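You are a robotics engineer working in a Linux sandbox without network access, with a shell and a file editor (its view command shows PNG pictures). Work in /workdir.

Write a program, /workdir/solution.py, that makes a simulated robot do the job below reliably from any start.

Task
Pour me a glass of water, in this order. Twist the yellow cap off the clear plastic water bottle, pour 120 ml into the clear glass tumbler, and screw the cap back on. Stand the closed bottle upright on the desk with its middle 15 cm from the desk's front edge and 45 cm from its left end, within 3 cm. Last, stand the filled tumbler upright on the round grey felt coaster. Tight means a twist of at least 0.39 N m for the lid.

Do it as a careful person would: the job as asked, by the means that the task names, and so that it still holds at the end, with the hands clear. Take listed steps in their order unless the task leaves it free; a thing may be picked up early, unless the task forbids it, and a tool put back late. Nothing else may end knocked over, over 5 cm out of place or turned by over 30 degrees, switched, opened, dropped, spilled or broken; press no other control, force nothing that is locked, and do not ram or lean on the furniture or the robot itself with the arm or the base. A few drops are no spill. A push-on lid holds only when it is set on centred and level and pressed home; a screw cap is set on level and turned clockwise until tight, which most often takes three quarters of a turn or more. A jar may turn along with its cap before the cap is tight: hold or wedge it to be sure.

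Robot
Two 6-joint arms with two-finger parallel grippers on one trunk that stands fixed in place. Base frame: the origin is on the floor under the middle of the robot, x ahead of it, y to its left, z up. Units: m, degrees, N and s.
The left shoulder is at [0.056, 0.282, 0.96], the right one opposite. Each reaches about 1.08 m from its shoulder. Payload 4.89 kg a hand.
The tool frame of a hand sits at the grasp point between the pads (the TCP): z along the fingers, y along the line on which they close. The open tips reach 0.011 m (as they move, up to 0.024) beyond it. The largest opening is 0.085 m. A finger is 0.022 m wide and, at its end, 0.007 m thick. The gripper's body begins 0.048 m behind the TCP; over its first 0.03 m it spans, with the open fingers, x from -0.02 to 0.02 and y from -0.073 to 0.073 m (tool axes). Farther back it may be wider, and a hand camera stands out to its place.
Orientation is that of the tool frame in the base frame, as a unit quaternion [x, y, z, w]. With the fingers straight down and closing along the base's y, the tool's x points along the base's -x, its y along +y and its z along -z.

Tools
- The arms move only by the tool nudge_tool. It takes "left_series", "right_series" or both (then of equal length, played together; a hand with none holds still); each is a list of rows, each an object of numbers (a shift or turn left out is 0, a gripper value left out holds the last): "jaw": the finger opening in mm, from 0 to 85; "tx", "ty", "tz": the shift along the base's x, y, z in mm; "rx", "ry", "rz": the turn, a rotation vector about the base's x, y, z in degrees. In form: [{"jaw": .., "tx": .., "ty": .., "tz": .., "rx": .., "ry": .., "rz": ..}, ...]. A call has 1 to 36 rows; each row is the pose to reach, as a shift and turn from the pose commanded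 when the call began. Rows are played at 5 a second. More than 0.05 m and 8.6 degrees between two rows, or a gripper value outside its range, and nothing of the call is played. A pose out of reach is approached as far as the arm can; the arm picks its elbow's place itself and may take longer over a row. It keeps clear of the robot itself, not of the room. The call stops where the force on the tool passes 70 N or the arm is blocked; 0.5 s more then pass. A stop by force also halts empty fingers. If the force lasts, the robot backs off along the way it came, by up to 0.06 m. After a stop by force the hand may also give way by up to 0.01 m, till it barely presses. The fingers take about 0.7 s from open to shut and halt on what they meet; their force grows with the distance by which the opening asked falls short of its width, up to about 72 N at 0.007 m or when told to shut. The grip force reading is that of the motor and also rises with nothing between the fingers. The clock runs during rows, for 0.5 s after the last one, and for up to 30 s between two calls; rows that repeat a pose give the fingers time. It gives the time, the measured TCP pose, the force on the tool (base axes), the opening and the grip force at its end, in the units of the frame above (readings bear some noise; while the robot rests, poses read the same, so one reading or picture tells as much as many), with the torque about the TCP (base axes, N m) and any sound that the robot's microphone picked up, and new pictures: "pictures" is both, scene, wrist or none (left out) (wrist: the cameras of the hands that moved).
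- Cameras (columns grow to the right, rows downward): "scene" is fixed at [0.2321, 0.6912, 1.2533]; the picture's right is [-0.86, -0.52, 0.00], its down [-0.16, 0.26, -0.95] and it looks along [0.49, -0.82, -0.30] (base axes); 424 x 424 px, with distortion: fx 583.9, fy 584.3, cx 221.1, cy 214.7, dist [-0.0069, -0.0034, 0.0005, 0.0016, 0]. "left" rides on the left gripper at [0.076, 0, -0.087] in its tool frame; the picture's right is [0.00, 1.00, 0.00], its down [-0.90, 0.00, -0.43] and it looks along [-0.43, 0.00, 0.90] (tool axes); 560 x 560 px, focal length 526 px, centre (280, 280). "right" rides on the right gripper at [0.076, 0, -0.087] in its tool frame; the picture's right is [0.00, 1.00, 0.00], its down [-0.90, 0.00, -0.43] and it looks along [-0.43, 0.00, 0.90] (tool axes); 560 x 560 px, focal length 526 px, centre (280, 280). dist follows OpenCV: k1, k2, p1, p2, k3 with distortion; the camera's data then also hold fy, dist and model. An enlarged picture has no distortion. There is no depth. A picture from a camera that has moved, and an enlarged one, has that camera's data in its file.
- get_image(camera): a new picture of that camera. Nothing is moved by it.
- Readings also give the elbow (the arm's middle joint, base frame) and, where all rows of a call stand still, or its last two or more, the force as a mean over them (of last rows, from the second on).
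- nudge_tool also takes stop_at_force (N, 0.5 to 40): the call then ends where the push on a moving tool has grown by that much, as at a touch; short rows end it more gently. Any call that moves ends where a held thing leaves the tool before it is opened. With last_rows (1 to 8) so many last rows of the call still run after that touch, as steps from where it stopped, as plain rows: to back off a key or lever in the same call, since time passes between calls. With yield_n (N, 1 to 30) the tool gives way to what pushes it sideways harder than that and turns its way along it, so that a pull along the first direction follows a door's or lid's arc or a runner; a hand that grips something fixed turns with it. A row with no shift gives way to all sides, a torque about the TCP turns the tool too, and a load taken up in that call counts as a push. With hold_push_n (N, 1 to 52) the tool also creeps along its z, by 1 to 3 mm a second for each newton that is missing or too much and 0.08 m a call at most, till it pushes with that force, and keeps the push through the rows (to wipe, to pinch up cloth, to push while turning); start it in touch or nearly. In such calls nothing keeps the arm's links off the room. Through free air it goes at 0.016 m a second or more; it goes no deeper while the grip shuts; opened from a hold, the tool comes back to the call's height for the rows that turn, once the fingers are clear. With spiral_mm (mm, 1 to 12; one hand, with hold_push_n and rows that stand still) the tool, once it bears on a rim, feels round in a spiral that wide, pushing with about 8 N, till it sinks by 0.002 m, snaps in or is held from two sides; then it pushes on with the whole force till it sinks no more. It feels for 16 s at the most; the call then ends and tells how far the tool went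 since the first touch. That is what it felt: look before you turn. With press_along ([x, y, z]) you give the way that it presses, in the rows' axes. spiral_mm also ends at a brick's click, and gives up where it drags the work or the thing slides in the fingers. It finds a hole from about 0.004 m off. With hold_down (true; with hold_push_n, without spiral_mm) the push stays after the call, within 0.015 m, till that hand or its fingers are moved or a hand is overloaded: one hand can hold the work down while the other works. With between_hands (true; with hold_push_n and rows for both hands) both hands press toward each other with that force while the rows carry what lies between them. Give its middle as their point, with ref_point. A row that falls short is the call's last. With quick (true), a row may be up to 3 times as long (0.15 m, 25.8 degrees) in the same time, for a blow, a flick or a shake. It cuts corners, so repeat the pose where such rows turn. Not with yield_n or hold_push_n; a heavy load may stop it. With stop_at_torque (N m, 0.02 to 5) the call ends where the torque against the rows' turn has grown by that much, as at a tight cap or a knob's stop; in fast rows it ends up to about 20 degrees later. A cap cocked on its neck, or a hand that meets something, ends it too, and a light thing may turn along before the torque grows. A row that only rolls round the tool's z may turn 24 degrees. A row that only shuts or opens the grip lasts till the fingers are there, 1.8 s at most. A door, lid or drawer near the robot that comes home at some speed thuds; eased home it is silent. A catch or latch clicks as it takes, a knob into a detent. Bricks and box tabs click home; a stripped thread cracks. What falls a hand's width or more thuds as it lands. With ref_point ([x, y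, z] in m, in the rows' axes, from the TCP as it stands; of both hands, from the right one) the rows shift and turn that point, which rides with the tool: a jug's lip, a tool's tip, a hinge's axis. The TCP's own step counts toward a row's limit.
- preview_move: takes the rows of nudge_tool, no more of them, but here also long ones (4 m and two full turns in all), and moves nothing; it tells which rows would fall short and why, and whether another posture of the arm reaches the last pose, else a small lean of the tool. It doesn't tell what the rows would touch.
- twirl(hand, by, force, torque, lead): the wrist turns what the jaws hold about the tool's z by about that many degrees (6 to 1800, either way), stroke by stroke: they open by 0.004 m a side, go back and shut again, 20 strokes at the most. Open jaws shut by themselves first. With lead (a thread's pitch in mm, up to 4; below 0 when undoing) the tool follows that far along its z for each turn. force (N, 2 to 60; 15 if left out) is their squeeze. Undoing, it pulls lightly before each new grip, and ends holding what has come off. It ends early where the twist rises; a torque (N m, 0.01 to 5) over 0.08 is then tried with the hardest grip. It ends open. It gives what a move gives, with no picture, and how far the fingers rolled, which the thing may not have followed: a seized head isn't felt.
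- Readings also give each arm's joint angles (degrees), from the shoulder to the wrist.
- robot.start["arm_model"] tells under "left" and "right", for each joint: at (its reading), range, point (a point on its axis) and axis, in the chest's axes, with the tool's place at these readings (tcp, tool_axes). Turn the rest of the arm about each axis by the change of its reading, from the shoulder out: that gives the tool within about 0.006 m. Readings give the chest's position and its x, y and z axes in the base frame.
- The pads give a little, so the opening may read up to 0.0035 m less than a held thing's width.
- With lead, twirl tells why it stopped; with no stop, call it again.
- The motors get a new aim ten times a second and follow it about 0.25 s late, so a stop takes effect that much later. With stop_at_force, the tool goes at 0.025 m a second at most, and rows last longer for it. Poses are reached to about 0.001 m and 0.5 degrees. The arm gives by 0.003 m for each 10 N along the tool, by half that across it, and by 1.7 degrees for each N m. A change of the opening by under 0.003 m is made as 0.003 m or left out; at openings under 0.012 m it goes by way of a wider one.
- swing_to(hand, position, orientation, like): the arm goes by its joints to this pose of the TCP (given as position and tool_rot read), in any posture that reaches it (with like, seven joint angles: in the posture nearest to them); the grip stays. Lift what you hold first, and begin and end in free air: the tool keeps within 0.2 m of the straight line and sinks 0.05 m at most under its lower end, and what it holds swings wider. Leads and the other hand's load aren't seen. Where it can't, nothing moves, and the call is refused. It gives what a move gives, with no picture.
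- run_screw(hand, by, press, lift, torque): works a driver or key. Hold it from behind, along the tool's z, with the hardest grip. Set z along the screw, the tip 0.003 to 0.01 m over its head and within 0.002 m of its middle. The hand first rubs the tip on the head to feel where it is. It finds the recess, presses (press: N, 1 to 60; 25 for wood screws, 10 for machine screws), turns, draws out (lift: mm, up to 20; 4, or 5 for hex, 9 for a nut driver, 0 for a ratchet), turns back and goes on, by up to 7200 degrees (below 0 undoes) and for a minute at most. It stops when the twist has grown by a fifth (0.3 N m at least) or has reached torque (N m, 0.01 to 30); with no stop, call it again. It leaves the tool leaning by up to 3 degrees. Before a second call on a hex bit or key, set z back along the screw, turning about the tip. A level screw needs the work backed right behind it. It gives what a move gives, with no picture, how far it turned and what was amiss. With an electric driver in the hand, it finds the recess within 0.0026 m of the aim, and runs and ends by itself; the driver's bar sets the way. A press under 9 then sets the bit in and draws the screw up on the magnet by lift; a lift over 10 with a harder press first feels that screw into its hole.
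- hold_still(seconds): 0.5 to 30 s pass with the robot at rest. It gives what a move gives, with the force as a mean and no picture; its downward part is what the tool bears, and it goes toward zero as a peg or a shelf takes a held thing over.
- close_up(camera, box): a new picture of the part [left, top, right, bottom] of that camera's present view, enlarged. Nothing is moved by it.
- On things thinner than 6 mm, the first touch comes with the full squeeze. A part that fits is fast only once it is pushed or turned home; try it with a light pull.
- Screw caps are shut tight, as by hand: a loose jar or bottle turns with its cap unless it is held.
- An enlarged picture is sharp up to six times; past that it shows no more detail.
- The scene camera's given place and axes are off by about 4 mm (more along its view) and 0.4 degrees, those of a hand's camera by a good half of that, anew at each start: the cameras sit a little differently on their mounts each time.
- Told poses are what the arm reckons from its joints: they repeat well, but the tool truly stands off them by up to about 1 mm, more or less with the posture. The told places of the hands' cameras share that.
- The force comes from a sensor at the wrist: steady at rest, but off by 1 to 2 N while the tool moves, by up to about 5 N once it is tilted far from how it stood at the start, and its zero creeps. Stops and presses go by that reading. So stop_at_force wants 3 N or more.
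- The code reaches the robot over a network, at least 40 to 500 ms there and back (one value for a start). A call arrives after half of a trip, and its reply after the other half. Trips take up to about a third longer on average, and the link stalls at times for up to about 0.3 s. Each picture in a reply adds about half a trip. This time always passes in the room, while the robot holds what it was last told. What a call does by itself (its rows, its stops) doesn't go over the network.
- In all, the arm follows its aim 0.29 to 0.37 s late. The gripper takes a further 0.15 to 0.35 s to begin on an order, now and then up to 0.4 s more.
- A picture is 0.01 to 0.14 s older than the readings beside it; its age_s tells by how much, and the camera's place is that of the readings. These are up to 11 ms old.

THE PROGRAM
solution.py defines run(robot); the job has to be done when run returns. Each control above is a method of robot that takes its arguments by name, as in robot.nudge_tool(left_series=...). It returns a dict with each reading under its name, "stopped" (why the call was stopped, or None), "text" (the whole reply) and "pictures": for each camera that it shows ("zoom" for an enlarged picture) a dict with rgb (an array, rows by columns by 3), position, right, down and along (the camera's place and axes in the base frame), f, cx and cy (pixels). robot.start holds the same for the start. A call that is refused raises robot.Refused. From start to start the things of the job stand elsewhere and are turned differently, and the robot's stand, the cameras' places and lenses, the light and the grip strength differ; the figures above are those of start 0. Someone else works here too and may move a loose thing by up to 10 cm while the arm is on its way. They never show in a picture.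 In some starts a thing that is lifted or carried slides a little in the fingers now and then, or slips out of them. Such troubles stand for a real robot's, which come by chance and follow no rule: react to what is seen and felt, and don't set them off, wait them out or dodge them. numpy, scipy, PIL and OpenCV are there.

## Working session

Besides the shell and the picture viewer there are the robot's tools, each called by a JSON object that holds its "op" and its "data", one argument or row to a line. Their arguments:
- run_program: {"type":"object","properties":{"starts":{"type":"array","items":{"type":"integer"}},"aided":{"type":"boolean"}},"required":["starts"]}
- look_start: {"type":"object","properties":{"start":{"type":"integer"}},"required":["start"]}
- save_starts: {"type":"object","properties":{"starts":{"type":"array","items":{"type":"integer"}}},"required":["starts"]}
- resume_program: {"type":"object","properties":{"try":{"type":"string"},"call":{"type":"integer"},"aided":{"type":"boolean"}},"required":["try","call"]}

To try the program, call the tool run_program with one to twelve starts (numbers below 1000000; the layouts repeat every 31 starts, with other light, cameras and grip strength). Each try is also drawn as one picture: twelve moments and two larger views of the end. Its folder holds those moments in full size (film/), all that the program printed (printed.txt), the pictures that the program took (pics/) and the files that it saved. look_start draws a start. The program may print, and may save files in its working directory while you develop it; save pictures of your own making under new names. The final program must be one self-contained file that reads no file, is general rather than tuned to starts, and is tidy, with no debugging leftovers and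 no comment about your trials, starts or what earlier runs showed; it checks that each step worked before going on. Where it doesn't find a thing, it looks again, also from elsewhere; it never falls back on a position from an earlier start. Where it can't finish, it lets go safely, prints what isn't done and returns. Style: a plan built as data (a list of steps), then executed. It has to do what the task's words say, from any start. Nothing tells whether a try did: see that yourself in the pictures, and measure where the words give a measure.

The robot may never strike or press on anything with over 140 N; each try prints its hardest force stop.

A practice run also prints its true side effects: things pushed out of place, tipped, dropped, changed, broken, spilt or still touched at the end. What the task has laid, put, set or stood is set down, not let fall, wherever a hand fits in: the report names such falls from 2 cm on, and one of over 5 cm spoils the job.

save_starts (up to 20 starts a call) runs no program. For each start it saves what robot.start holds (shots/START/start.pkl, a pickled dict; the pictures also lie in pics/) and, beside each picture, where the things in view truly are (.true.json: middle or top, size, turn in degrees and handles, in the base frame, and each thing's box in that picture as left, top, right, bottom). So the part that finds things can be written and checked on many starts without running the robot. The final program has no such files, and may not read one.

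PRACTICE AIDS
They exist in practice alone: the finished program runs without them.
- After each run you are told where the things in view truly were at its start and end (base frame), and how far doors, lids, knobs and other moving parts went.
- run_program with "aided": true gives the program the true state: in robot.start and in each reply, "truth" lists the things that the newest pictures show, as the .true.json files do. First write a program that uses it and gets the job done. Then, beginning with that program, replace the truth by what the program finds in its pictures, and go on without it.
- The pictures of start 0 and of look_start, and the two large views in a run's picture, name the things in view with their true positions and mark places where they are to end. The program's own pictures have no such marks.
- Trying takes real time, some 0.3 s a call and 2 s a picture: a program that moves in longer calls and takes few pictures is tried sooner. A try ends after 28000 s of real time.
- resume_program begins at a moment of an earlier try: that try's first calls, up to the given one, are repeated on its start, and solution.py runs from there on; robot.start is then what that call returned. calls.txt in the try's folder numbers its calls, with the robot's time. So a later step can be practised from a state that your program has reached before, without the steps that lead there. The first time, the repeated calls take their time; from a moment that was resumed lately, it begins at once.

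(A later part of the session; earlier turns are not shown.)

```bash
cd /workdir; cut -c1-230 runs/010_start13/trace.txt | sed 's/nudge //; s/get_i/IMG/' 
```

```text
1 t=1.2 [2]  l n=2 85.0 p=[0.5412, 0.1448, 1.1505] j6=15.7 w=0.0853 F=[0.1, 0.3, 0.0] M=[-0.05, 0.0, 0.0]
2 t=5.4 [8] swing  l n=1  p=[0.5003, 0.3298, 1.1498] j6=-9.9 w=0.0853 F=[1.5, -0.2, -0.1] M=[-0.04, 0.2, 0.02]
3 t=6.7 [11]  r n=2 85.0 p=[0.5155, -0.2194, 1.1284] j6=8.2 w=0.0853 F=[0.2, -0.1, 0.2] M=[0.01, 0.01, 0.0]
4 t=8.0 [13] swing  r n=1  p=[0.4998, -0.3305, 1.1497] j6=-5.8 w=0.0853 F=[-0.3, 0.3, -0.1] M=[-0.05, -0.04, 0.0]
5 t=10.3 [17]  l n=7  p=[0.5194, 0.12, 1.1498] j6=16.4 w=0.0853 F=[1.7, 0.0, -0.1] M=[-0.07, 0.21, 0.01]
6 t=None [19] IMG {'camera': 'left'}
      T water bottle [0.849, -0.021, 0.856] tilt 0 yaw -1.0 z [0.75, 0.963]
      T tumbler [0.727, -0.048, 0.796] tilt 0 yaw -63.0 z [0.75, 0.842]
      T grey felt coaster [0.805, -0.324, 0.752] tilt 0 yaw -50.0 z [0.75, 0.755]
      T lid [0.849, -0.021, 0.96] tilt 0 yaw -1.0 z [0.953, 0.966]
7 t=13.1 [23]  l n=8  p=[0.52, 0.3796, 1.1501] j6=-12.1 w=0.0853 F=[1.5, -0.9, 0.0] M=[0.01, 0.19, 0.12]
8 t=None [25] IMG {'camera': 'left'}
9 t=15.0 [27]  l n=4  p=[0.5002, 0.3304, 1.15] j6=-10.1 w=0.0853 F=[1.9, 0.1, -0.7] M=[-0.07, 0.18, -0.01]
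10 t=17.7 [31]  r n=9  p=[0.6796, -0.0995, 1.2005] j6=16.4 w=0.0853 F=[-0.7, -0.6, -0.1] M=[0.08, -0.1, -0.01]
11 t=None [34] IMG {'camera': 'right'}
12 t=20.4 [37]  r n=8  p=[0.68, -0.3607, 1.2002] j6=-7.2 w=0.0853 F=[0.0, 0.1, 0.3] M=[-0.01, 0.01, 0.01]
13 t=None [38] IMG {'camera': 'right'}
14 t=23.0 [41]  r n=7  p=[0.4998, -0.3301, 1.1499] j6=-6.1 w=0.0853 F=[0.0, 0.2, 0.4] M=[-0.01, -0.01, -0.01]
   # shift left (0.0002 0.0005 0.0007)
   # shift right (0.0023 0.0028 0.0021)
   # desk (0.6280 0.4980)
   # found bottle (0.8489 -0.0222)
   # found coaster (0.8050 -0.3270)
   # glass (0.7260 -0.0490) 0.4221
   # found tumbler (0.7260 -0.0490)
   # plan ((r:tumbler (((0.7260 -0.0490) 29.1203) ((0.7880 -0.1400) 21.0375))) (l:bottle (((0.8489 -0.0222) -29.2725) ((0.7530 -0.0200) -32.4123))))
15 t=27.7 [49]  r n=8  p=[0.6127, -0.1117, 1.0603] j6=-12.8 w=0.0853 F=[-1.3, -0.5, -0.2] M=[0.11, -0.21, -0.01]
16 t=None [51] IMG {'camera': 'right'}
   # glass (0.7275 -0.0505) 0.4534
   # found tumbler (0.7275 -0.0505)
17 t=30.1 [55]  r n=6  p=[0.6404, -0.0996, 0.8996] j6=-11.8 w=0.0853 F=[-3.1, -0.4, 0.2] M=[0.09, -0.31, -0.15]
18 t=None [58] IMG {'camera': 'right'}
      T tumbler [0.729, -0.112, 0.796] tilt 0 yaw -62.0 z [0.75, 0.842]
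   # glass (0.7290 -0.1125) 0.5662
   # found tumbler (0.7290 -0.1125)
PRINT The tumbler stands elsewhere; planning anew.
   # plan ((l:bottle (((0.8489 -0.0222) -29.2725) ((0.7180 0.0200) -31.2955))))
19 t=32.9 [62]  r n=8  p=[0.6121, -0.1122, 1.0598] j6=-13.4 w=0.0853 F=[-1.2, 0.0, -0.4] M=[0.05, -0.17, -0.06]
20 t=35.6 [68]  r n=9  p=[0.4999, -0.3295, 1.1505] j6=-6.0 w=0.0853 F=[-0.5, 0.3, -0.3] M=[-0.02, -0.07, -0.01]
21 t=38.5 [74]  l n=10  p=[0.7004, 0.0607, 1.0599] j6=-3.9 w=0.0853 F=[0.8, -0.4, 1.1] M=[0.01, 0.31, 0.05]
22 t=None [76] IMG {'camera': 'left'}
      T tumbler [0.73, -0.143, 0.796] tilt 0 yaw -62.0 z [0.75, 0.842]
   # found bottle (0.8504 -0.0233)
23 t=40.8 [79]  l n=6  p=[0.7804, 0.0166, 0.9006] j6=-0.1 w=0.0853 F=[0.6, -0.7, 1.4] M=[-0.01, 0.36, 0.1]
24 t=None [82] IMG {'camera': 'left'}
   # found bottle (0.8522 -0.0237)
25 t=42.7 [85]  l n=4  p=[0.852, -0.024, 0.8998] j6=-0.1 w=0.0853 F=[0.4, -0.9, 1.0] M=[0.01, 0.28, 0.11]
26 t=None [87] IMG {'camera': 'left'}
   # found bottle (0.8506 -0.0231)
27 t=44.2 [90]  l n=2  p=[0.8516, -0.023, 0.9] j6=-0.1 w=0.0853 F=[0.8, -0.2, 0.8] M=[0.02, 0.25, -0.01]
28 t=47.7 [96] {'stop_at_force': 6.0} l n=13  p=[0.85, -0.0237, 0.8399] j6=-0.1 w=0.0853 F=[1.2, -0.9, 1.3] M=[0.02, 0.35, 0.07]
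29 t=49.6 [101]  l n=2 57.7 p=[0.85, -0.0237, 0.8398] j6=-0.1 w=0.0633 F=[1.3, -1.1, 1.3] M=[0.05, 0.34, 0.05]
30 t=52.6 [109]  l n=11  p=[0.718, 0.0205, 0.86] j6=0.2 w=0.0633 F=[1.6, -0.8, -3.9] M=[-0.02, 0.31, 0.01]
31 t=53.8 [112] hold_ {'seconds': 0.5} L[1.46, -0.62, -3.87] R[-0.35, 0.19, -0.38]
32 t=56.3 [119] {'stop_at_force': 3.0} l n=8  p=[0.7185, 0.0204, 0.8398] j6=0.1 w=0.0633 F=[0.8, -1.3, -1.6] M=[0.07, 0.36, 0.12] STOP stopped in row 8 (left hand): the force on the tool changed by as much as was asked; the 
33 t=57.4 [122] hold_ {'seconds': 0.5} L[0.68, -1.1, -2.61] R[-0.37, 0.21, -0.33]
   # set down -0.0002 1.2600
   # plan ()
34 t=59.1 [125]  l n=2 71.2 p=[0.7184, 0.0204, 0.8398] j6=0.2 w=0.0716 F=[0.8, -1.2, 1.5] M=[0.04, 0.36, 0.11]
35 t=60.8 [129]  l n=2 57.7 p=[0.7183, 0.0202, 0.8399] j6=0.1 w=0.0633 F=[0.4, -1.2, 1.5] M=[0.06, 0.33, 0.14]
36 t=62.1 [132]  r n=2 85.0 p=[0.5, -0.3296, 1.1506] j6=-6.0 w=0.0853 F=[-0.2, 0.1, -0.4] M=[-0.01, -0.03, -0.01]
37 t=66.8 [145]  r n=19  p=[0.7017, 0.0565, 1.0598] j6=-86.8 w=0.0853 F=[-0.6, -0.3, -0.1] M=[0.04, -0.1, 0.0]
38 t=68.3 [149]  r n=3  p=[0.7016, 0.0564, 1.0595] j6=-87.3 w=0.0853 F=[-0.3, -0.2, -0.3] M=[0.03, -0.06, 0.0]
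39 t=69.5 [152]  r n=2  p=[0.7026, 0.0569, 1.0351] j6=-87.4 w=0.0853 F=[-0.3, -0.4, 0.5] M=[0.06, -0.05, 0.01]
40 t=None [153] IMG {'camera': 'right'}
      T water bottle [0.717, 0.023, 0.856] tilt 0 yaw -3.0 z [0.75, 0.963]
      T lid [0.717, 0.023, 0.96] tilt 0 yaw -3.0 z [0.953, 0.966]
41 t=71.9 [158]  r n=6  p=[0.7025, 0.057, 1.0354] j6=13.1 w=0.0853 F=[-0.1, -0.3, 0.2] M=[0.06, -0.02, 0.0]
42 t=73.7 [163]  r n=5  p=[0.7025, 0.057, 1.0349] j6=93.1 w=0.0853 F=[-0.2, -0.2, 0.0] M=[0.03, -0.03, 0.0]
43 t=75.4 [168]  r n=4  p=[0.7346, -0.0166, 1.0346] j6=87.2 w=0.0853 F=[0.1, 0.3, 0.3] M=[-0.04, 0.02, 0.0]
44 t=None [169] IMG {'camera': 'right'}
   # neck ((0.7183 0.0212) (0.7166 0.0229))
45 t=77.1 [173]  r n=3  p=[0.7172, 0.0222, 1.0101] j6=90.0 w=0.0853 F=[0.5, -0.2, -0.1] M=[0.04, 0.04, 0.0]
46 t=78.8 [176]  r n=2 49.2 p=[0.7172, 0.0222, 1.0101] j6=89.9 w=0.0492 F=[0.2, -0.4, -0.1] M=[0.07, 0.02, 0.0]
47 t=80.0 [179]  r n=2  p=[0.7173, 0.0222, 1.01] j6=89.8 w=0.0492 F=[0.0, 0.0, 0.0] M=[0.01, -0.01, 0.0]
48 t=82.1 [183]  r n=6  p=[0.7177, 0.0223, 1.0104] j6=168.5 w=0.0492 F=[-0.3, 0.3, 0.2] M=[-0.03, -0.05, 0.0]
49 t=84.4 [188] {'stop_at_force': 6.0} r n=7  p=[0.7174, 0.0218, 0.9779] j6=167.9 w=0.0492 F=[-0.2, -0.5, 0.4] M=[0.07, -0.03, 0.01]
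50 t=87.0 [195]  r n=2 23.2 p=[0.7174, 0.0219, 0.978] j6=167.9 w=0.0316 F=[0.0, -0.3, 0.2] M=[0.06, -0.01, 0.0]
51 t=89.2 [204]  r n=6  p=[0.7172, 0.0215, 0.9784] j6=137.8 w=0.0316 F=[0.1, 0.4, 2.1] M=[-0.04, 0.04, -0.01]
52 t=91.9 [211]  r n=9  p=[0.7176, 0.0214, 0.98] j6=-5.9 w=0.0316 F=[-0.2, -0.4, 3.0] M=[-0.13, -0.13, -0.04]
53 t=94.6 [222]  r n=9  p=[0.7176, 0.0217, 0.981] j6=-168.0 w=0.0316 F=[0.3, 0.8, 2.7] M=[0.02, 0.03, 0.0]
54 t=96.5 [227] {'stop_at_force': 6.0} r n=5  p=[0.7169, 0.0221, 0.994] j6=-167.8 w=0.0316 F=[0.0, -0.1, -0.3] M=[0.02, -0.01, -0.03]
55 t=97.9 [232]  r n=3  p=[0.7178, 0.0215, 1.0598] j6=-168.3 w=0.0316 F=[-0.3, -0.3, -0.3] M=[0.04, -0.05, -0.02]
56 t=None [234] IMG {'camera': 'right'}
      T water bottle [0.718, 0.023, 0.857] tilt 0 yaw -3.0 z [0.75, 0.963]
      T lid [0.717, 0.022, 1.042] tilt 0 yaw -27.0 z [1.035, 1.048]
   # plan ()
57 t=102.7 [247]  r n=18  p=[0.7002, -0.0781, 1.0604] j6=-99.8 w=0.0316 F=[-1.9, 0.1, -0.3] M=[0.04, -0.25, -0.09]
58 t=107.1 [258]  r n=18  p=[0.6833, -0.1785, 1.0599] j6=-32.5 w=0.0316 F=[-3.3, -0.5, 0.4] M=[0.08, -0.26, -0.23]
59 t=111.6 [269]  r n=18  p=[0.6666, -0.2744, 1.0596] j6=19.0 w=0.0316 F=[-5.0, -0.4, 1.7] M=[-0.1, -0.12, -0.54]
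60 t=113.6 [275]  r n=6  p=[0.667, -0.2729, 0.8909] j6=20.7 w=0.0316 F=[-4.9, -1.0, 2.0] M=[-0.11, -0.09, -0.49]
61 t=None [277] IMG {'camera': 'right'}
      T water bottle [0.717, 0.023, 0.857] tilt 0 yaw -3.0 z [0.75, 0.963]
      T lid [0.675, -0.258, 0.884] tilt 67 yaw 132.0 z [0.861, 0.907]
   # glass (0.7290 -0.1435) 0.5093
   # found tumbler (0.7290 -0.1435)
62 t=118.8 [291]  r n=20  p=[0.5905, -0.2996, 1.1011] j6=10.5 w=0.0316 F=[-2.9, -0.9, -0.1] M=[0.18, -0.3, -0.11]
63 t=123.5 [304]  r n=19  p=[0.5009, -0.3297, 1.1502] j6=-5.6 w=0.0316 F=[0.4, -0.2, -0.3] M=[0.04, 0.07, 0.0]
   # plan ()
64 t=127.8 [316]  r n=17  p=[0.5859, -0.317, 1.1035] j6=6.8 w=0.0316 F=[-2.9, -0.6, 0.1] M=[0.11, -0.32, -0.11]
65 t=132.0 [328]  r n=17  p=[0.6669, -0.3043, 1.0603] j6=11.5 w=0.0316 F=[-5.0, -0.9, 1.6] M=[-0.08, -0.12, -0.51]
66 t=134.1 [334]  r n=6  p=[0.6669, -0.3049, 0.8902] j6=11.3 w=0.0316 F=[-4.6, -1.0, 1.9] M=[-0.09, -0.07, -0.44]
67 t=None [336] IMG {'camera': 'right'}
      T lid [0.675, -0.29, 0.883] tilt 67 yaw 132.0 z [0.86, 0.906]
   # glass (0.7280 -0.1440) 0.4923
   # found tumbler (0.7280 -0.1440)
68 t=None [337] close {'camera': 'right', 'box': [118, 0, 455, 337]}
```

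```bash
cd /workdir; for s in 0 1 24; do echo == $s; grep -E '#|PRINT|STOP|REFUSED| T (water|tumbler|lid)' runs/010_start$s/trace.txt | cut -c1-170 | sed 's/stopped in row.*//; s/F=.*M=/M=/'; done | head -150
```

```text
== 0
      T water bottle [0.716, 0.21, 0.856] tilt 0 yaw -105.0 z [0.75, 0.963]
      T tumbler [0.838, -0.045, 0.796] tilt 0 yaw 95.0 z [0.75, 0.842]
      T lid [0.716, 0.21, 0.96] tilt 0 yaw -105.0 z [0.953, 0.966]
   # shift left (0.0033 -0.0018 0.0014)
   # shift right (0.0002 0.0002 -0.0014)
   # desk (0.6740 0.5500)
   # found bottle (0.7177 0.2093)
   # found coaster (0.8790 -0.1810)
   # glass (0.8355 -0.0440) 0.4133
   # found tumbler (0.8355 -0.0440)
   # plan ((l:bottle (((0.7177 0.2093) -17.7660) ((0.7290 0.0600) -28.2854))))
   # found bottle (0.7180 0.2087)
   # found bottle (0.7179 0.2094)
   # found bottle (0.7176 0.2095)
25 t=40.4 [74] nudge {'stop_at_force': 3.0} l n=8  p=[0.7293, 0.0597, 0.8401] j6=0.2 w=0.0632 M=[-0.27, -0.69, 0.06] STOP 
27 t=42.6 [78] nudge {'stop_at_force': 3.0} l n=2  p=[0.7293, 0.0597, 0.8401] j6=0.2 w=0.0632 M=[-0.26, -0.67, 0.08] STOP 
29 t=44.7 [84] nudge {'stop_at_force': 3.0} l n=2  p=[0.7291, 0.06, 0.8401] j6=-0.3 w=0.0632 M=[-0.26, -0.59, 0.1] STOP 
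   # set down 0.0001 0.3000
   # plan ()
      T water bottle [0.728, 0.061, 0.856] tilt 0 yaw -115.0 z [0.75, 0.963]
      T lid [0.728, 0.06, 0.96] tilt 0 yaw -115.0 z [0.953, 0.966]
      T water bottle [0.728, 0.06, 0.856] tilt 0 yaw -115.0 z [0.75, 0.963]
      T lid [0.728, 0.06, 0.96] tilt 0 yaw -115.0 z [0.953, 0.967]
   # neck ((0.7287 0.0586) (0.7278 0.0622))
      T lid [0.728, 0.06, 1.043] tilt 1 yaw -139.0 z [1.036, 1.049]
   # plan ()
      T lid [0.781, -0.19, 0.884] tilt 66 yaw -18.0 z [0.863, 0.906]
   # glass (0.8380 -0.0425) 0.4210
   # found tumbler (0.8380 -0.0425)
      T lid [0.781, -0.19, 0.884] tilt 66 yaw -18.0 z [0.863, 0.905]
== 1
      T water bottle [0.867, 0.39, 0.856] tilt 0 yaw -143.0 z [0.75, 0.963]
      T tumbler [0.826, -0.051, 0.796] tilt 0 yaw 0.0 z [0.75, 0.842]
      T lid [0.867, 0.39, 0.96] tilt 0 yaw -143.0 z [0.953, 0.966]
   # shift left (-0.0014 0.0004 0.0030)
   # shift right (-0.0021 -0.0009 0.0028)
   # desk (0.6740 0.5020)
   # found bottle (0.8669 0.3921)
   # found coaster (0.7880 -0.3440)
   # glass (0.8235 -0.0485) 0.4852
   # found tumbler (0.8235 -0.0485)
   # plan ((r:tumbler (((0.8235 -0.0485) 25.9464) ((0.8340 -0.1400) 19.8880))) (l:bottle (((0.8669 0.3921) -1.9795) ((0.7640 -0.0200) -32.0054))))
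   # glass (0.8225 -0.0520) 0.4723
   # found tumbler (0.8225 -0.0520)
   # glass (0.8245 -0.0520) 0.4857
   # found tumbler (0.8245 -0.0520)
   # glass (0.8235 -0.0510) 0.3760
   # found tumbler (0.8235 -0.0510)
25 t=42.5 [76] nudge {'stop_at_force': 3.0} r n=8  p=[0.8345, -0.1397, 0.816] j6=-8.2 w=0.0764 M=[0.1, 0.0, 0.09] STOP 
27 t=45.0 [81] nudge {'stop_at_force': 3.0} r n=2  p=[0.8342, -0.1395, 0.8159] j6=-8.2 w=0.0764 M=[0.16, 0.02, 0.14] STOP 
29 t=47.4 [87] nudge {'stop_at_force': 3.0} r n=2  p=[0.8346, -0.1396, 0.8158] j6=-8.1 w=0.0764 M=[0.11, -0.04, 0.09] STOP 
   # set down -0.0001 0.6900
   # plan ((l:bottle (((0.8669 0.3921) -1.9795) ((0.7640 -0.0200) -32.0054))))
      T tumbler [0.836, -0.139, 0.796] tilt 0 yaw -6.0 z [0.75, 0.842]
   # found bottle (0.8684 0.3915)
   # found bottle (0.8698 0.3918)
   # found bottle (0.8687 0.3911)
45 t=78.6 [152] nudge {'stop_at_force': 3.0} l n=8  p=[0.7644, -0.0198, 0.8456] j6=-0.2 w=0.0612 M=[0.18, 0.09, 0.49] STOP 
47 t=80.9 [158] nudge {'stop_at_force': 3.0} l n=4  p=[0.7639, -0.0197, 0.8456] j6=-0.2 w=0.0612 M=[0.14, 0.07, 0.5] STOP 
49 t=83.3 [164] nudge {'stop_at_force': 3.0} l n=4  p=[0.7641, -0.0198, 0.8456] j6=-0.2 w=0.0612 M=[0.17, 0.06, 0.51] STOP 
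   # set down 0.0058 0.5300
   # plan ()
      T water bottle [0.764, -0.021, 0.856] tilt 0 yaw -167.0 z [0.75, 0.963]
      T lid [0.764, -0.02, 0.96] tilt 0 yaw -167.0 z [0.953, 0.966]
      T lid [0.764, -0.021, 0.96] tilt 0 yaw -167.0 z [0.953, 0.967]
   # neck ((0.7645 -0.0223) (0.7639 -0.0189))
      T lid [0.765, -0.02, 1.042] tilt 1 yaw 169.0 z [1.035, 1.049]
   # plan ()
      T water bottle [0.764, -0.02, 0.856] tilt 0 yaw -167.0 z [0.75, 0.963]
      T lid [0.779, -0.286, 0.884] tilt 68 yaw -37.0 z [0.862, 0.906]
   # glass (0.8355 -0.1360) 0.4587
   # found tumbler (0.8355 -0.1360)
== 24
      T water bottle [0.725, 0.148, 0.856] tilt 0 yaw 49.0 z [0.75, 0.963]
      T tumbler [0.946, 0.218, 0.796] tilt 0 yaw -77.0 z [0.75, 0.842]
      T lid [0.725, 0.148, 0.96] tilt 0 yaw 49.0 z [0.953, 0.966]
   # shift left (-0.0014 -0.0016 0.0070)
   # shift right (0.0019 0.0000 -0.0005)
   # desk (0.6760 0.5500)
   # found bottle (0.7276 0.1473)
   # found coaster (0.7330 -0.2190)
   # glass (0.9500 0.2165) 0.5179
   # found tumbler (0.9500 0.2165)
   # plan ((l:bottle (((0.7276 0.1473) -22.2205) ((0.7310 0.3800) -3.4115))) (l:tumbler (((0.9500 0.2165) 27.1206) ((0.8360 -0.0600) -31.7391))) (l:bottle (((0.7310 0.380
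   # found bottle (0.7277 0.1461)
   # found bottle (0.7262 0.1471)
   # found bottle (0.7257 0.1474)
25 t=44.0 [82] nudge {'stop_at_force': 3.0} l n=9  p=[0.7324, 0.38, 0.8405] j6=0.0 w=0.0619 M=[0.08, 0.11, -0.06] STOP 
27 t=46.4 [87] nudge {'stop_at_force': 3.0} l n=2  p=[0.7316, 0.3803, 0.8405] j6=-0.1 w=0.0619 M=[0.09, 0.18, -0.02] STOP 
29 t=48.6 [93] nudge {'stop_at_force': 3.0} l n=2  p=[0.7317, 0.3802, 0.8405] j6=-0.1 w=0.0619 M=[0.11, 0.14, -0.1] STOP 
   # set down 0.0005 0.4500
   # plan ((l:tumbler (((0.9500 0.2165) 27.1206) ((0.8360 -0.0600) -31.7391))) (l:bottle (((0.7310 0.3800) -3.4115) ((0.7310 0.0600) -28.2141))))
      T water bottle [0.731, 0.38, 0.856] tilt 0 yaw 68.0 z [0.75, 0.963]
      T lid [0.731, 0.38, 0.96] tilt 0 yaw 68.0 z [0.953, 0.966]
   # glass (0.9485 0.2190) 0.4834
   # found tumbler (0.9485 0.2190)
   # glass (0.9485 0.2180) 0.5435
   # found tumbler (0.9485 0.2180)
   # glass (0.9480 0.2185) 0.5178
   # found tumbler (0.9480 0.2185)
44 t=79.6 [149] nudge {'stop_at_force': 3.0} l n=9  p=[0.8366, -0.0599, 0.8086] j6=-3.2 w=0.0752 M=[0.17, 0.15, 0.05] STOP 
   # set down -0.0034 3.3900
   # plan ((l:bottle (((0.7310 0.3800) -3.4115) ((0.7310 0.0600) -28.2141))))
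      T tumbler [0.835, -0.059, 0.796] tilt 0 yaw -135.0 z [0.75, 0.842]
   # found bottle (0.7339 0.3790)
   # found bottle (0.7323 0.3799)
   # found bottle (0.7318 0.3796)
59 t=108.4 [205] nudge {'stop_at_force': 3.0} l n=8  p=[0.7317, 0.0596, 0.84] j6=0.2 w=0.0619 M=[0.2, 0.14, 0.02] STOP 
61 t=110.6 [209] nudge {'stop_at_force': 3.0} l n=2  p=[0.7312, 0.06, 0.84] j6=0.1 w=0.0619 M=[0.21, 0.19, 0.04] STOP 
63 t=112.9 [215] nudge {'stop_at_force': 3.0} l n=2  p=[0.7312, 0.06, 0.8401] j6=-0.2 w=0.0619 M=[0.18, 0.18, -0.05] STOP 
   # set down 0.0002 0.1700
   # plan ()
      T water bottle [0.731, 0.06, 0.856] tilt 0 yaw 43.0 z [0.75, 0.963]
      T lid [0.731, 0.06, 0.96] tilt 0 yaw 43.0 z [0.953, 0.966]
   # neck ((0.7316 0.0587) (0.7301 0.0610))
      T water bottle [0.731, 0.06, 0.857] tilt 0 yaw 46.0 z [0.75, 0.963]
      T lid [0.731, 0.06, 1.042] tilt 0 yaw 18.0 z [1.036, 1.049]
   # plan ()
      T lid [0.779, -0.209, 0.886] tilt 67 yaw 151.0 z [0.868, 0.904]
   # glass (0.8335 -0.0575) 0.4928
   # found tumbler (0.8335 -0.0575)
```

```bash
cd /workdir; ls; ls src dev; wc -l src/*; cat dev/build.sh; cat src/a_head.py src/b_vision.py
```

```text
dev
pics
runs
shots
solution.py
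src
start0
dev:
build.sh
e1.py
e2.py
e3.py
e4.py
e5.py
e6.py
kin.py
lib.py
mock.py
mont.py
p1.py
p2.py
p3.py
t1.py
t2.py
t3.py
t4.py
t5.py
t6.py
t7.py
t7b.py
t8.py
t9.py
t9b.py
trace.py
tv.py
vis.py

src:
a_head.py
b_vision.py
c_room.py
d_arm.py
e_job.py
  123 src/a_head.py
  321 src/b_vision.py
  224 src/c_room.py
   90 src/d_arm.py
  439 src/e_job.py
 1197 total
#!/bin/bash
cd /workdir
if [ "$1" = final ]; then cat src/[a-e]_*.py | grep -v '^ *note(' > solution.py
else cat src/[a-e]_*.py dev/trace.py $1 > solution.py; fi
python3 -m pyflakes solution.py 2>/dev/null; python3 -c "import ast;ast.parse(open('/workdir/solution.py').read())"; wc -l solution.py
"""Pour a glass of water with two arms.

The left hand holds the bottle from the side. The right hand turns the cap, watches the
water level with its camera and carries the tumbler. Lengths are in metres, angles in
degrees and volumes in millilitres.
"""
from collections import namedtuple
from functools import lru_cache
from itertools import chain, islice

import cv2
import numpy as np
from scipy.optimize import least_squares
from scipy.spatial.transform import Rotation

# What is asked for.
POUR_ML = 120.0
FROM_FRONT, FROM_LEFT = 0.15, 0.45
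TIGHT_NM = 0.39

# The things; heights count from each thing's foot.
DESK_Z = 0.75
CLEAR_DEPTH = 0.27
COASTER_R, COASTER_H = 0.048, 0.005
GLASS_H, GLASS_FLOOR, GLASS_RIM_H = 0.092, 0.0103, 0.0907
GLASS_FOOT_R, GLASS_TOP_R, GLASS_RIM_R, GLASS_FLOOR_R = 0.0346, 0.0396, 0.0384, 0.0328
GLASS_FLARE = 0.055
BOTTLE_R, BOTTLE_H, LIP_R = 0.032, 0.213, 0.012
BOTTLE_PROFILE = ((0.0, 0.138, 0.188, BOTTLE_H), (BOTTLE_R, BOTTLE_R, 0.013, 0.013))
CAP_R, CAP_LOW, CAP_TOP = 0.0157, 0.2033, 0.2163
RING_LOW, RING_TOP = 0.1970, 0.2015

SIZES = {"bottle": (BOTTLE_R, CAP_TOP), "tumbler": (GLASS_TOP_R, GLASS_H)}

# The arms. A pose is x, y, z, heading, dip and roll; at roll 0 the camera is on top.
BASES = {"left": np.array([0.06, 0.42, 0.96]), "right": np.array([0.06, -0.42, 0.96])}
SIDES = {"left": 1.0, "right": -1.0}
UPPER_ARM, FOREARM, WRIST_ASIDE, WRIST_LINK, HAND_LENGTH, REACH = 0.425, 0.392, 0.134, 0.1, 0.242, 0.803
CAMERA_AT = np.array([0.0757, 0.0, -0.0873])
CAMERA_AXES = np.array([[0.0, 1.0, 0.0], [-0.9028, 0.0, -0.43], [-0.43, 0.0, 0.9028]]).T
OPEN = 0.085
RESTS = {"left": (0.5, 0.33, 1.15, -5, 25, 0), "right": (0.5, -0.33, 1.15, 0, 90, 180)}
POSTURES = {"left": (0, 0, 0, 110, 20, -70, 0), "right": (0, 0, 0, 90, 90, 90, 0)}
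LOOKOUTS = (
    {"left": ((0.52, 0.12, 1.15, 0, 30, 0), (0.52, 0.38, 1.15, 0, 30, 0)),
     "right": ((0.68, -0.10, 1.2, 0, 90, 180), (0.68, -0.36, 1.2, 0, 90, 180))},
    {"left": ((0.62, 0.05, 1.1, -15, 25, 0), (0.64, 0.3, 1.1, -10, 25, 0)),
     "right": ((0.7, 0.0, 1.12, 20, 75, 180), (0.72, -0.25, 1.12, 0, 75, 180))},
)
TRAVEL, LIFT = 0.31, 0.02
CAP_GRIP_H, CAP_SEAT_H, CAP_WIDTH, THREAD_PITCH = 0.2275, 0.231, 0.0312, 0.003

# A grip's approach lists how far back, how high and how dipped the hand is at each look.
Grip = namedtuple("Grip", "hand thing height dip roll width approach")
BOTTLE_GRIP = Grip("left", "bottle", 0.09, 0, 0, 0.0632, ((0.17, TRAVEL, 15), (0.08, 0.15, 0), (0.0, 0.15, 0)))
GLASS_GRIP = Grip("right", "tumbler", 0.066, 42, 180, 0.0772, ((0.13, TRAVEL, 75), (0.1, 0.15, 50), (0.075, 0.07, 42)))
SPARE_GRIP = Grip("left", "tumbler", 0.062, 15, 0, 0.0768, ((0.2, TRAVEL, 25), (0.13, 0.15, 15), (0.075, 0.066, 15)))

UP = np.array([0.0, 0.0, 1.0])


class Failed(Exception):
    """A step could not be done."""


# ---------------------------------------------------------------- geometry

def turn(vector):
    return Rotation.from_rotvec(vector, degrees=True).as_matrix()


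def turn_between(a, b):
    return Rotation.from_matrix(b @ a.T).as_rotvec(degrees=True)


def axes_of(poses):
    return Rotation.from_euler("ZYZ", np.asarray(poses)[..., 3:] + [0, 90, 180], degrees=True).as_matrix()


def dense(path, step=0.02, swing=5.0):
    """The poses along a path, no farther apart than step and swing."""
    path = np.array(path, float)
    poses = [path[:1]]
    for a, b in zip(path, path[1:]):
        count = max(np.linalg.norm((b - a)[:3]) / step, np.abs((b - a)[3:]).sum() / swing, 1)
        poses.append(np.linspace(a, b, int(np.ceil(count)) + 1)[1:])
    return np.vstack(poses)


def raised(pose, by):
    return np.add(pose, [0, 0, by, 0, 0, 0])


def toward(heading):
    return np.array([np.cos(np.radians(heading)), np.sin(np.radians(heading)), 0.0])


def bearing(vector):
    return float(np.degrees(np.arctan2(vector[1], vector[0])))


def at(place, height=0.0):
    """The point at this height over the desk."""
    return np.array([place[0], place[1], DESK_Z + height])


def apart(a, b):
    return float(np.hypot(a[0] - b[0], a[1] - b[1]))


def circle(count, first=0.0, last=360.0):
    """Unit points of a level arc, and their tangents."""
    a = np.radians(first + (last - first) * (np.arange(count) + 0.5) / count)
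    return np.c_[np.cos(a), np.sin(a), 0 * a], np.c_[-np.sin(a), np.cos(a), 0 * a]


def grid(*axes):
    return np.stack(np.meshgrid(*axes, indexing="ij"), -1).reshape(-1, len(axes))


def around(reach, step):
    return step * np.arange(-round(reach / step), round(reach / step) + 1)


# ---------------------------------------------------------------- seeing

class View:
    """A picture with its camera."""

    def __init__(self, rgb, position, axes, f, centre):
        self.rgb, self.position, self.axes, self.f = rgb, position, axes, f
        self.centre = np.array(centre, float)
        self.grey = rgb.astype(np.float32).mean(2)
        self.fields = {}

    @classmethod
    def of(cls, picture, shift):
        """The view of a hand's picture; shift corrects the camera's place, in tool axes."""
        axes = np.column_stack([picture[name] for name in ("right", "down", "along")])
        return cls(picture["rgb"], picture["position"], axes, picture["f"], (picture["cx"], picture["cy"])).shifted(shift)

    def in_tool(self, shift):
        """The same picture, seen in the frame of the tool that carries the camera."""
        return View(self.rgb, CAMERA_AT + shift, CAMERA_AXES, self.f, self.centre)

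    def project(self, points):
        local = (points - self.position) @ self.axes
        return self.centre + self.f * local[..., :2] / np.maximum(local[..., 2:], 1e-3)

    def ray(self, pixel):
        return self.axes @ np.r_[(np.asarray(pixel) - self.centre) / self.f, 1.0]

    def shifted(self, shift):
        """The same view with its camera's place corrected by a shift in tool axes."""
        return View(self.rgb, self.position + self.axes @ CAMERA_AXES.T @ shift, self.axes, self.f, self.centre)

    def box(self, point, reach):
        """The square of the picture that holds everything within reach of a point."""
        size = len(self.rgb)
        half = min(reach * self.f / np.linalg.norm(point - self.position), size / 2)
        middle = np.clip(self.project(point), half, size - half)
        return [int(value) for value in np.r_[middle - half, middle + half]]

    def read(self, image, pixels, outside=0.0):
        flat = pixels.reshape(-1, pixels.shape[-2], 2).astype(np.float32) - 0.5
        parts = [cv2.remap(image, flat[i:i + 30000], None, cv2.INTER_LINEAR, borderValue=(outside,) * 3)
                 for i in range(0, len(flat), 30000)]
        return np.concatenate(parts).reshape(pixels.shape[:-1] + image.shape[2:])

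    def brightness(self, blur=1.0):
        return np.log(cv2.GaussianBlur(self.grey, (0, 0), blur) + 15.0)

    def edge_field(self, spread, floor):
        """The doubled-angle direction of the gradient, faded where it is no more than grain."""
        if (spread, floor) not in self.fields:
            image = self.brightness()
            gx, gy = cv2.Sobel(image, cv2.CV_32F, 1, 0), cv2.Sobel(image, cv2.CV_32F, 0, 1)
            power = gx * gx + gy * gy
            power += floor ** 2 * np.median(power) + 1e-9
            field = np.dstack([(gx * gx - gy * gy) / power, 2 * gx * gy / power])
            self.fields[spread, floor] = cv2.GaussianBlur(field, (0, 0), spread)
        return self.fields[spread, floor]

    def edge_match(self, points, tangents, spread, floor=2.5):
        """How well the picture's edges run along the given curve points, from -1 to 1."""
        pixels = self.project(points)
        t = self.project(points + 1e-3 * tangents) - pixels
        tx, ty = t[..., 0], t[..., 1]
        field = self.read(self.edge_field(spread, floor), pixels)
        return -(field[..., 0] * (tx * tx - ty * ty) + field[..., 1] * 2 * tx * ty) / (tx * tx + ty * ty + 1e-12)


def camera_shift(views):
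    """How far a hand's camera sits off its told place, from the side faces of the open fingers."""
    along, across = np.linspace(-0.018, 0.008, 20), np.linspace(0.0452, 0.0497, 10)
    inner = np.array([[0.011, side * 0.0447, z] for side in (1, -1) for z in along])
    outer = np.array([[0.011, side * 0.0502, z] for side in (1, -1) for z in along])
    tip = np.array([[0.011, side * y, 0.0100] for side in (1, -1) for y in across])
    points = np.vstack([inner, outer, tip])
    tangents = np.array([UP] * 80 + [[0.0, 1.0, 0.0]] * 20)
    outward = np.sign(inner * [0, 1, 0]) * 0.0006
    views = [view.in_tool(np.zeros(3)) for view in views]
    best = np.zeros(3)
    for reach, step, spread in ((0.007, 0.0007, 1.4), (0.001, 0.0002, 0.7)):
        shifts = best + grid(*[around(reach, step)] * 3)[:, None]
        score = 0.0
        for view in views:
            image = view.brightness()
            rise = (view.read(image, view.project(inner + outward - shifts))
                    - view.read(image, view.project(inner - outward - shifts)))
            score += view.edge_match(points - shifts, tangents, spread, 8.0).mean(1) + 0.4 * np.tanh(rise / 0.3).mean(1)
        best = shifts[score.argmax(), 0]
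    return best


def desk_line(views, starts, way, span):
    """Distances from the start points, along way, at which the dark desk top ends."""
    steps = np.arange(0.0, span, 0.002)
    points = starts[:, None] + steps[:, None] * way
    found = np.full(len(starts), np.nan)
    for view in views:
        values = view.read(view.brightness(1.5), view.project(points), np.nan)
        for i, row in enumerate(values):
            seen = np.flatnonzero(np.isfinite(row))
            if len(seen) < 40:
                continue
            row = row[seen]
            total = np.r_[0.0, np.cumsum(row)]
            k = np.arange(10, len(row) - 10)
            rise = (total[k + 10] - 2 * total[k] + total[k - 10]) / 10
            beyond = (total[-1] - total[k]) / (len(row) - k) - total[k] / k
            best = np.argmax(np.minimum(rise, beyond))
            if min(rise[best], beyond[best]) > 0.25:
                found[i] = steps[seen[k[best]]]
    return found


def agreed(values, least):
    """The value on which at least so many of the measures agree, or None."""
    values = values[np.isfinite(values)]
    if len(values) < least:
        return None
    near = np.abs(values[:, None] - values) < 0.006
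    best = near[near.sum(1).argmax()]
    return float(np.median(values[best])) if best.sum() >= least else None


def find_desk(views):
    """The x of the desk's front edge and the y of its left end, or None."""
    ys = np.arange(-0.5, 0.5, 0.01)
    back = agreed(desk_line(views, np.c_[0 * ys + 0.9, ys, 0 * ys + DESK_Z], np.array([-1.0, 0, 0]), 0.45), 25)
    if back is None:
        return None
    front = 0.9 - back
    xs = front + np.arange(0.03, 0.22, 0.005)
    side = agreed(desk_line(views, np.c_[xs, 0 * xs + 0.25, 0 * xs + DESK_Z], np.array([0, 1.0, 0]), 0.5), 12)
    return None if side is None else (front, 0.25 + side)


def best_place(score, area, steps):
    """Coarse-to-fine search for the place (x, y) with the highest score(places, step)."""
    places = grid(np.arange(area[0], area[1], steps[0]), np.arange(area[2], area[3], steps[0]))
    for step, finer in zip(steps, steps[1:] + (None,)):
        values = np.concatenate([score(places[i:i + 4000], step) for i in range(0, len(places), 4000)])
        best = places[values.argmax()]
        if finer:
            places = best + grid(around(1.5 * step, finer), around(1.5 * step, finer))
    return best, float(values.max())


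def find_coaster(views, area):
    """The middle of a light disc of the coaster's size on the dark desk, or None."""
    rim = circle(36)[0]
    images = [view.brightness(1.5) for view in views]

    def score(places, step):
        middles = np.c_[places, np.full(len(places), DESK_Z + COASTER_H)][:, None]
        gap = 0.002 + step / 2
        values = []
        for view, image in zip(views, images):
            inside, outside = (view.read(image, view.project(middles + r * rim), np.nan)
                               for r in (COASTER_R - gap, COASTER_R + gap))
            values.append(np.nan_to_num(np.tanh((inside - outside) / 0.7)).mean(1))
        return np.max(values, 0) + 0.1 * np.mean(values, 0)

    place, value = best_place(score, area, (0.006, 0.002, 0.001))
    return place if value > 0.45 else None


def glass_match(view, feet, spread):
    """How well the outline of a tumbler standing at each of these foot points fits the picture."""
    ring, along = circle(48)
    way = (view.position - feet) * [1, 1, 0]
    distance = np.linalg.norm(way, axis=1, keepdims=True)
    way = way / distance
    across = np.cross(UP, way)
    feet = feet[:, None]
    rim = view.edge_match(feet + GLASS_RIM_H * UP + GLASS_RIM_R * ring, along, spread).mean(1)
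    floor = view.edge_match(feet + GLASS_FLOOR * UP + GLASS_FLOOR_R * ring[::2], along[::2], spread).mean(1)
    c, s = circle(12, -70, 70)[0][:, :2].T[..., None]
    foot = view.edge_match(feet + GLASS_FOOT_R * (c * way[:, None] + s * across[:, None]),
                           c * across[:, None] - s * way[:, None], spread).mean(1)
    heights = np.linspace(0.008, 0.084, 12)[:, None]
    lean = np.minimum((GLASS_FOOT_R + GLASS_FLARE * (view.position[2] - DESK_Z)) / distance, 1.0)
    sides = 0.0
    for side in (1, -1):
        out = (lean * way + side * np.sqrt(1 - lean ** 2) * across)[:, None]
        line = feet + (GLASS_FOOT_R - 0.0003 + GLASS_FLARE * heights) * out + heights * UP
        sides += view.edge_match(line, UP + GLASS_FLARE * out, spread).mean(1) / 2
    rings = 0.65 * rim + 0.2 * floor + 0.15 * foot
    return 0.35 * rings + 0.15 * sides + 0.5 * np.minimum(rings, sides + 0.1)


def find_glass(views, area, bottle, lift=0.0):
    """The place of the tumbler, or None; the bottle's own outline is left out."""
    def score(places, step):
        feet = np.c_[places, np.full(len(places), DESK_Z + lift)]
        values = []
        for view in views:
            pixels = step * view.f / np.linalg.norm(at(places.mean(0)) - view.position)
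            values.append(glass_match(view, feet, max(0.8, round(0.8 * pixels) / 2)))
        return np.sort(values, 0)[-2:].mean(0) * (np.linalg.norm(places - bottle, axis=1) > 0.065)

    place, value = best_place(score, area, (0.004, 0.0015, 0.0005))
    note("glass", place, value)
    return place if value > 0.27 else None


def glass_foot(view, place):
    """The foot point at which the tumbler's outline fits this one picture best."""
    foot = at(place)
    for reach, step, spread in ((0.005, 0.001, 2.5), (0.0015, 0.0003, 1.0)):
        feet = foot + grid(*[around(reach, step)] * 3)
        foot = feet[glass_match(view, feet, spread).argmax()]
    return foot


def yellow_patches(view):
    """The outlines (pixels) of the saturated yellow patches, largest first."""
    r, g, b = cv2.split(cv2.GaussianBlur(view.rgb.astype(np.float32), (0, 0), 0.8))
    yellow = np.minimum(r, 1.15 * g) - b
    mask = (yellow > 0.42 * (r + 12)) & (g > 0.55 * r) & (g < 1.12 * r) & (yellow > 22)
    count, labels, stats, _ = cv2.connectedComponentsWithStats(
        cv2.morphologyEx(mask.astype(np.uint8), cv2.MORPH_CLOSE, np.ones((7, 7), np.uint8)))
    patches = []
    for k in sorted(range(1, count), key=lambda k: -stats[k, 4])[:8]:
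        if stats[k, 4] > 60:
            own = (labels == k) & mask
            near = cv2.dilate(own.astype(np.uint8), np.ones((3, 3), np.uint8)) > 0
            strong = near & (yellow > 0.45 * cv2.dilate(yellow, np.ones((7, 7), np.uint8)))
            rows, columns = np.nonzero(strong if strong.any() else own)
            patches.append(cv2.convexHull(np.c_[columns, rows].astype(np.float32))[:, 0] + 0.5)
    return patches


def fit_outline(view, outline, shape, start, weights, sides=(0.0, 360.0)):
    """Fit the convex outline of shape(parameters) to a patch; weights tie them to their start.

    Gives the parameters and the remaining misfit in metres."""
    ways = circle(32, *sides)[0][:, :2]
    extent = (outline @ ways.T).max(0) + 0.3

    def misfit(p):
        return (view.project(shape(p)) @ ways.T).max(0) - extent

    fit = least_squares(lambda p: np.r_[misfit(p), weights * (p - start)], start,
                        loss="soft_l1", x_scale=0.001, max_nfev=40).x
    scale = np.linalg.norm(shape(fit).mean(0) - view.position) / view.f
    return fit, float(np.abs(misfit(fit)).mean() * scale)


def band(low, top, rounded=0.0):
    """Points on the edges of an upright band as wide as the cap."""
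    ring = circle(48)[0]
    return np.vstack([CAP_R * ring + low * UP, CAP_R * ring + (top - rounded) * UP,
                      (CAP_R - 0.3 * rounded) * ring + (top - 0.3 * rounded) * UP, (CAP_R - rounded) * ring + top * UP])


def find_band(view, points, area, lift=0.0, sides=(0.0, 360.0)):
    """The foot point (x, y, z) under the yellow patch that has the shape of these points, or None."""
    found = []
    middle = points.mean(0)
    for outline in yellow_patches(view):
        low, high = outline.min(0), outline.max(0)
        if low.min() < 2 or high.max() > len(view.rgb) - 2:
            continue
        ray = view.ray((low + high) / 2)
        start = view.position + ray * 2 * CAP_R * view.f / max(high[0] - low[0], 1.0) - middle
        if abs(start[2] - DESK_Z - lift) > 0.08:
            continue
        start[2] = DESK_Z + lift
        foot, misfit = fit_outline(view, outline, lambda p: points + p, start, np.array([0, 0, 3000.0]), sides)
        inside = area[0] < foot[0] < area[1] and area[2] < foot[1] < area[3]
        if inside and misfit < 0.0011 and abs(foot[2] - DESK_Z - lift) < 0.008:
            found.append((misfit, foot))
    return min(found, key=lambda item: item[0])[1] if found else None


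def find_bottle(views, area, closed):
    """The place of the bottle from its cap and ring, or from the ring alone, or None."""
    points = band(RING_LOW, CAP_TOP, 0.0025) if closed else band(RING_LOW, RING_TOP)
    feet = [find_band(view, points, area) for view in views]
    feet = [foot[:2] for foot in feet if foot is not None]
    return np.median(feet, 0) if feet else None


class Gauge:
    """Reads the tumbler's content off its far wall, where the water begins as a lighter haze."""

    LEVELS = np.arange(-0.005, 0.055, 0.0002)
    REFRACTION = 0.0015

    def __init__(self, view, foot, empty):
        way = bearing(foot - view.position)
        radii = GLASS_FLOOR_R - self.REFRACTION + GLASS_FLARE * self.LEVELS
        self.foot = foot
        self.wall = (foot + radii[:, None, None] * circle(60, way - 55, way + 55)[0]
                     + (GLASS_FLOOR + self.LEVELS)[:, None, None] * UP)
        self.fit = glass_match(view, foot[None], 1.5)[0]
        self.blank = self.unroll(view) if empty else 0.0

    @staticmethod
    def volume(level):
        top = GLASS_FLOOR_R + GLASS_FLARE * level
        return 1e6 * np.pi * level * (GLASS_FLOOR_R ** 2 + GLASS_FLOOR_R * top + top ** 2) / 3

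    def unroll(self, view):
        return view.read(view.brightness(0.8), view.project(self.wall))

    def in_place(self, view):
        return glass_match(view, self.foot[None], 1.5)[0] > 0.4 * self.fit

    def read(self, view, least):
        """The volume in the tumbler, known to be about least or more; None where no level shows."""
        step = np.r_[np.ones(8), 0, 0, 0, -np.ones(8)].astype(np.float32)[:, None] / 8
        drop = np.median(cv2.filter2D(self.unroll(view) - self.blank, -1, step), 1)
        volumes = self.volume(self.LEVELS)
        drop[volumes < max(least - 8.0, -2.0)] = 0.0
        best = drop.argmax()
        note("level", volumes[best], drop[best], np.sort(drop[np.abs(volumes - volumes[best]) > 8])[-1])
        if drop[best] < 0.04:
            return None
        weights = np.maximum(drop - 0.6 * drop[best], 0) * (np.abs(volumes - volumes[best]) < 6)
        return float(np.average(volumes, weights=weights))
```

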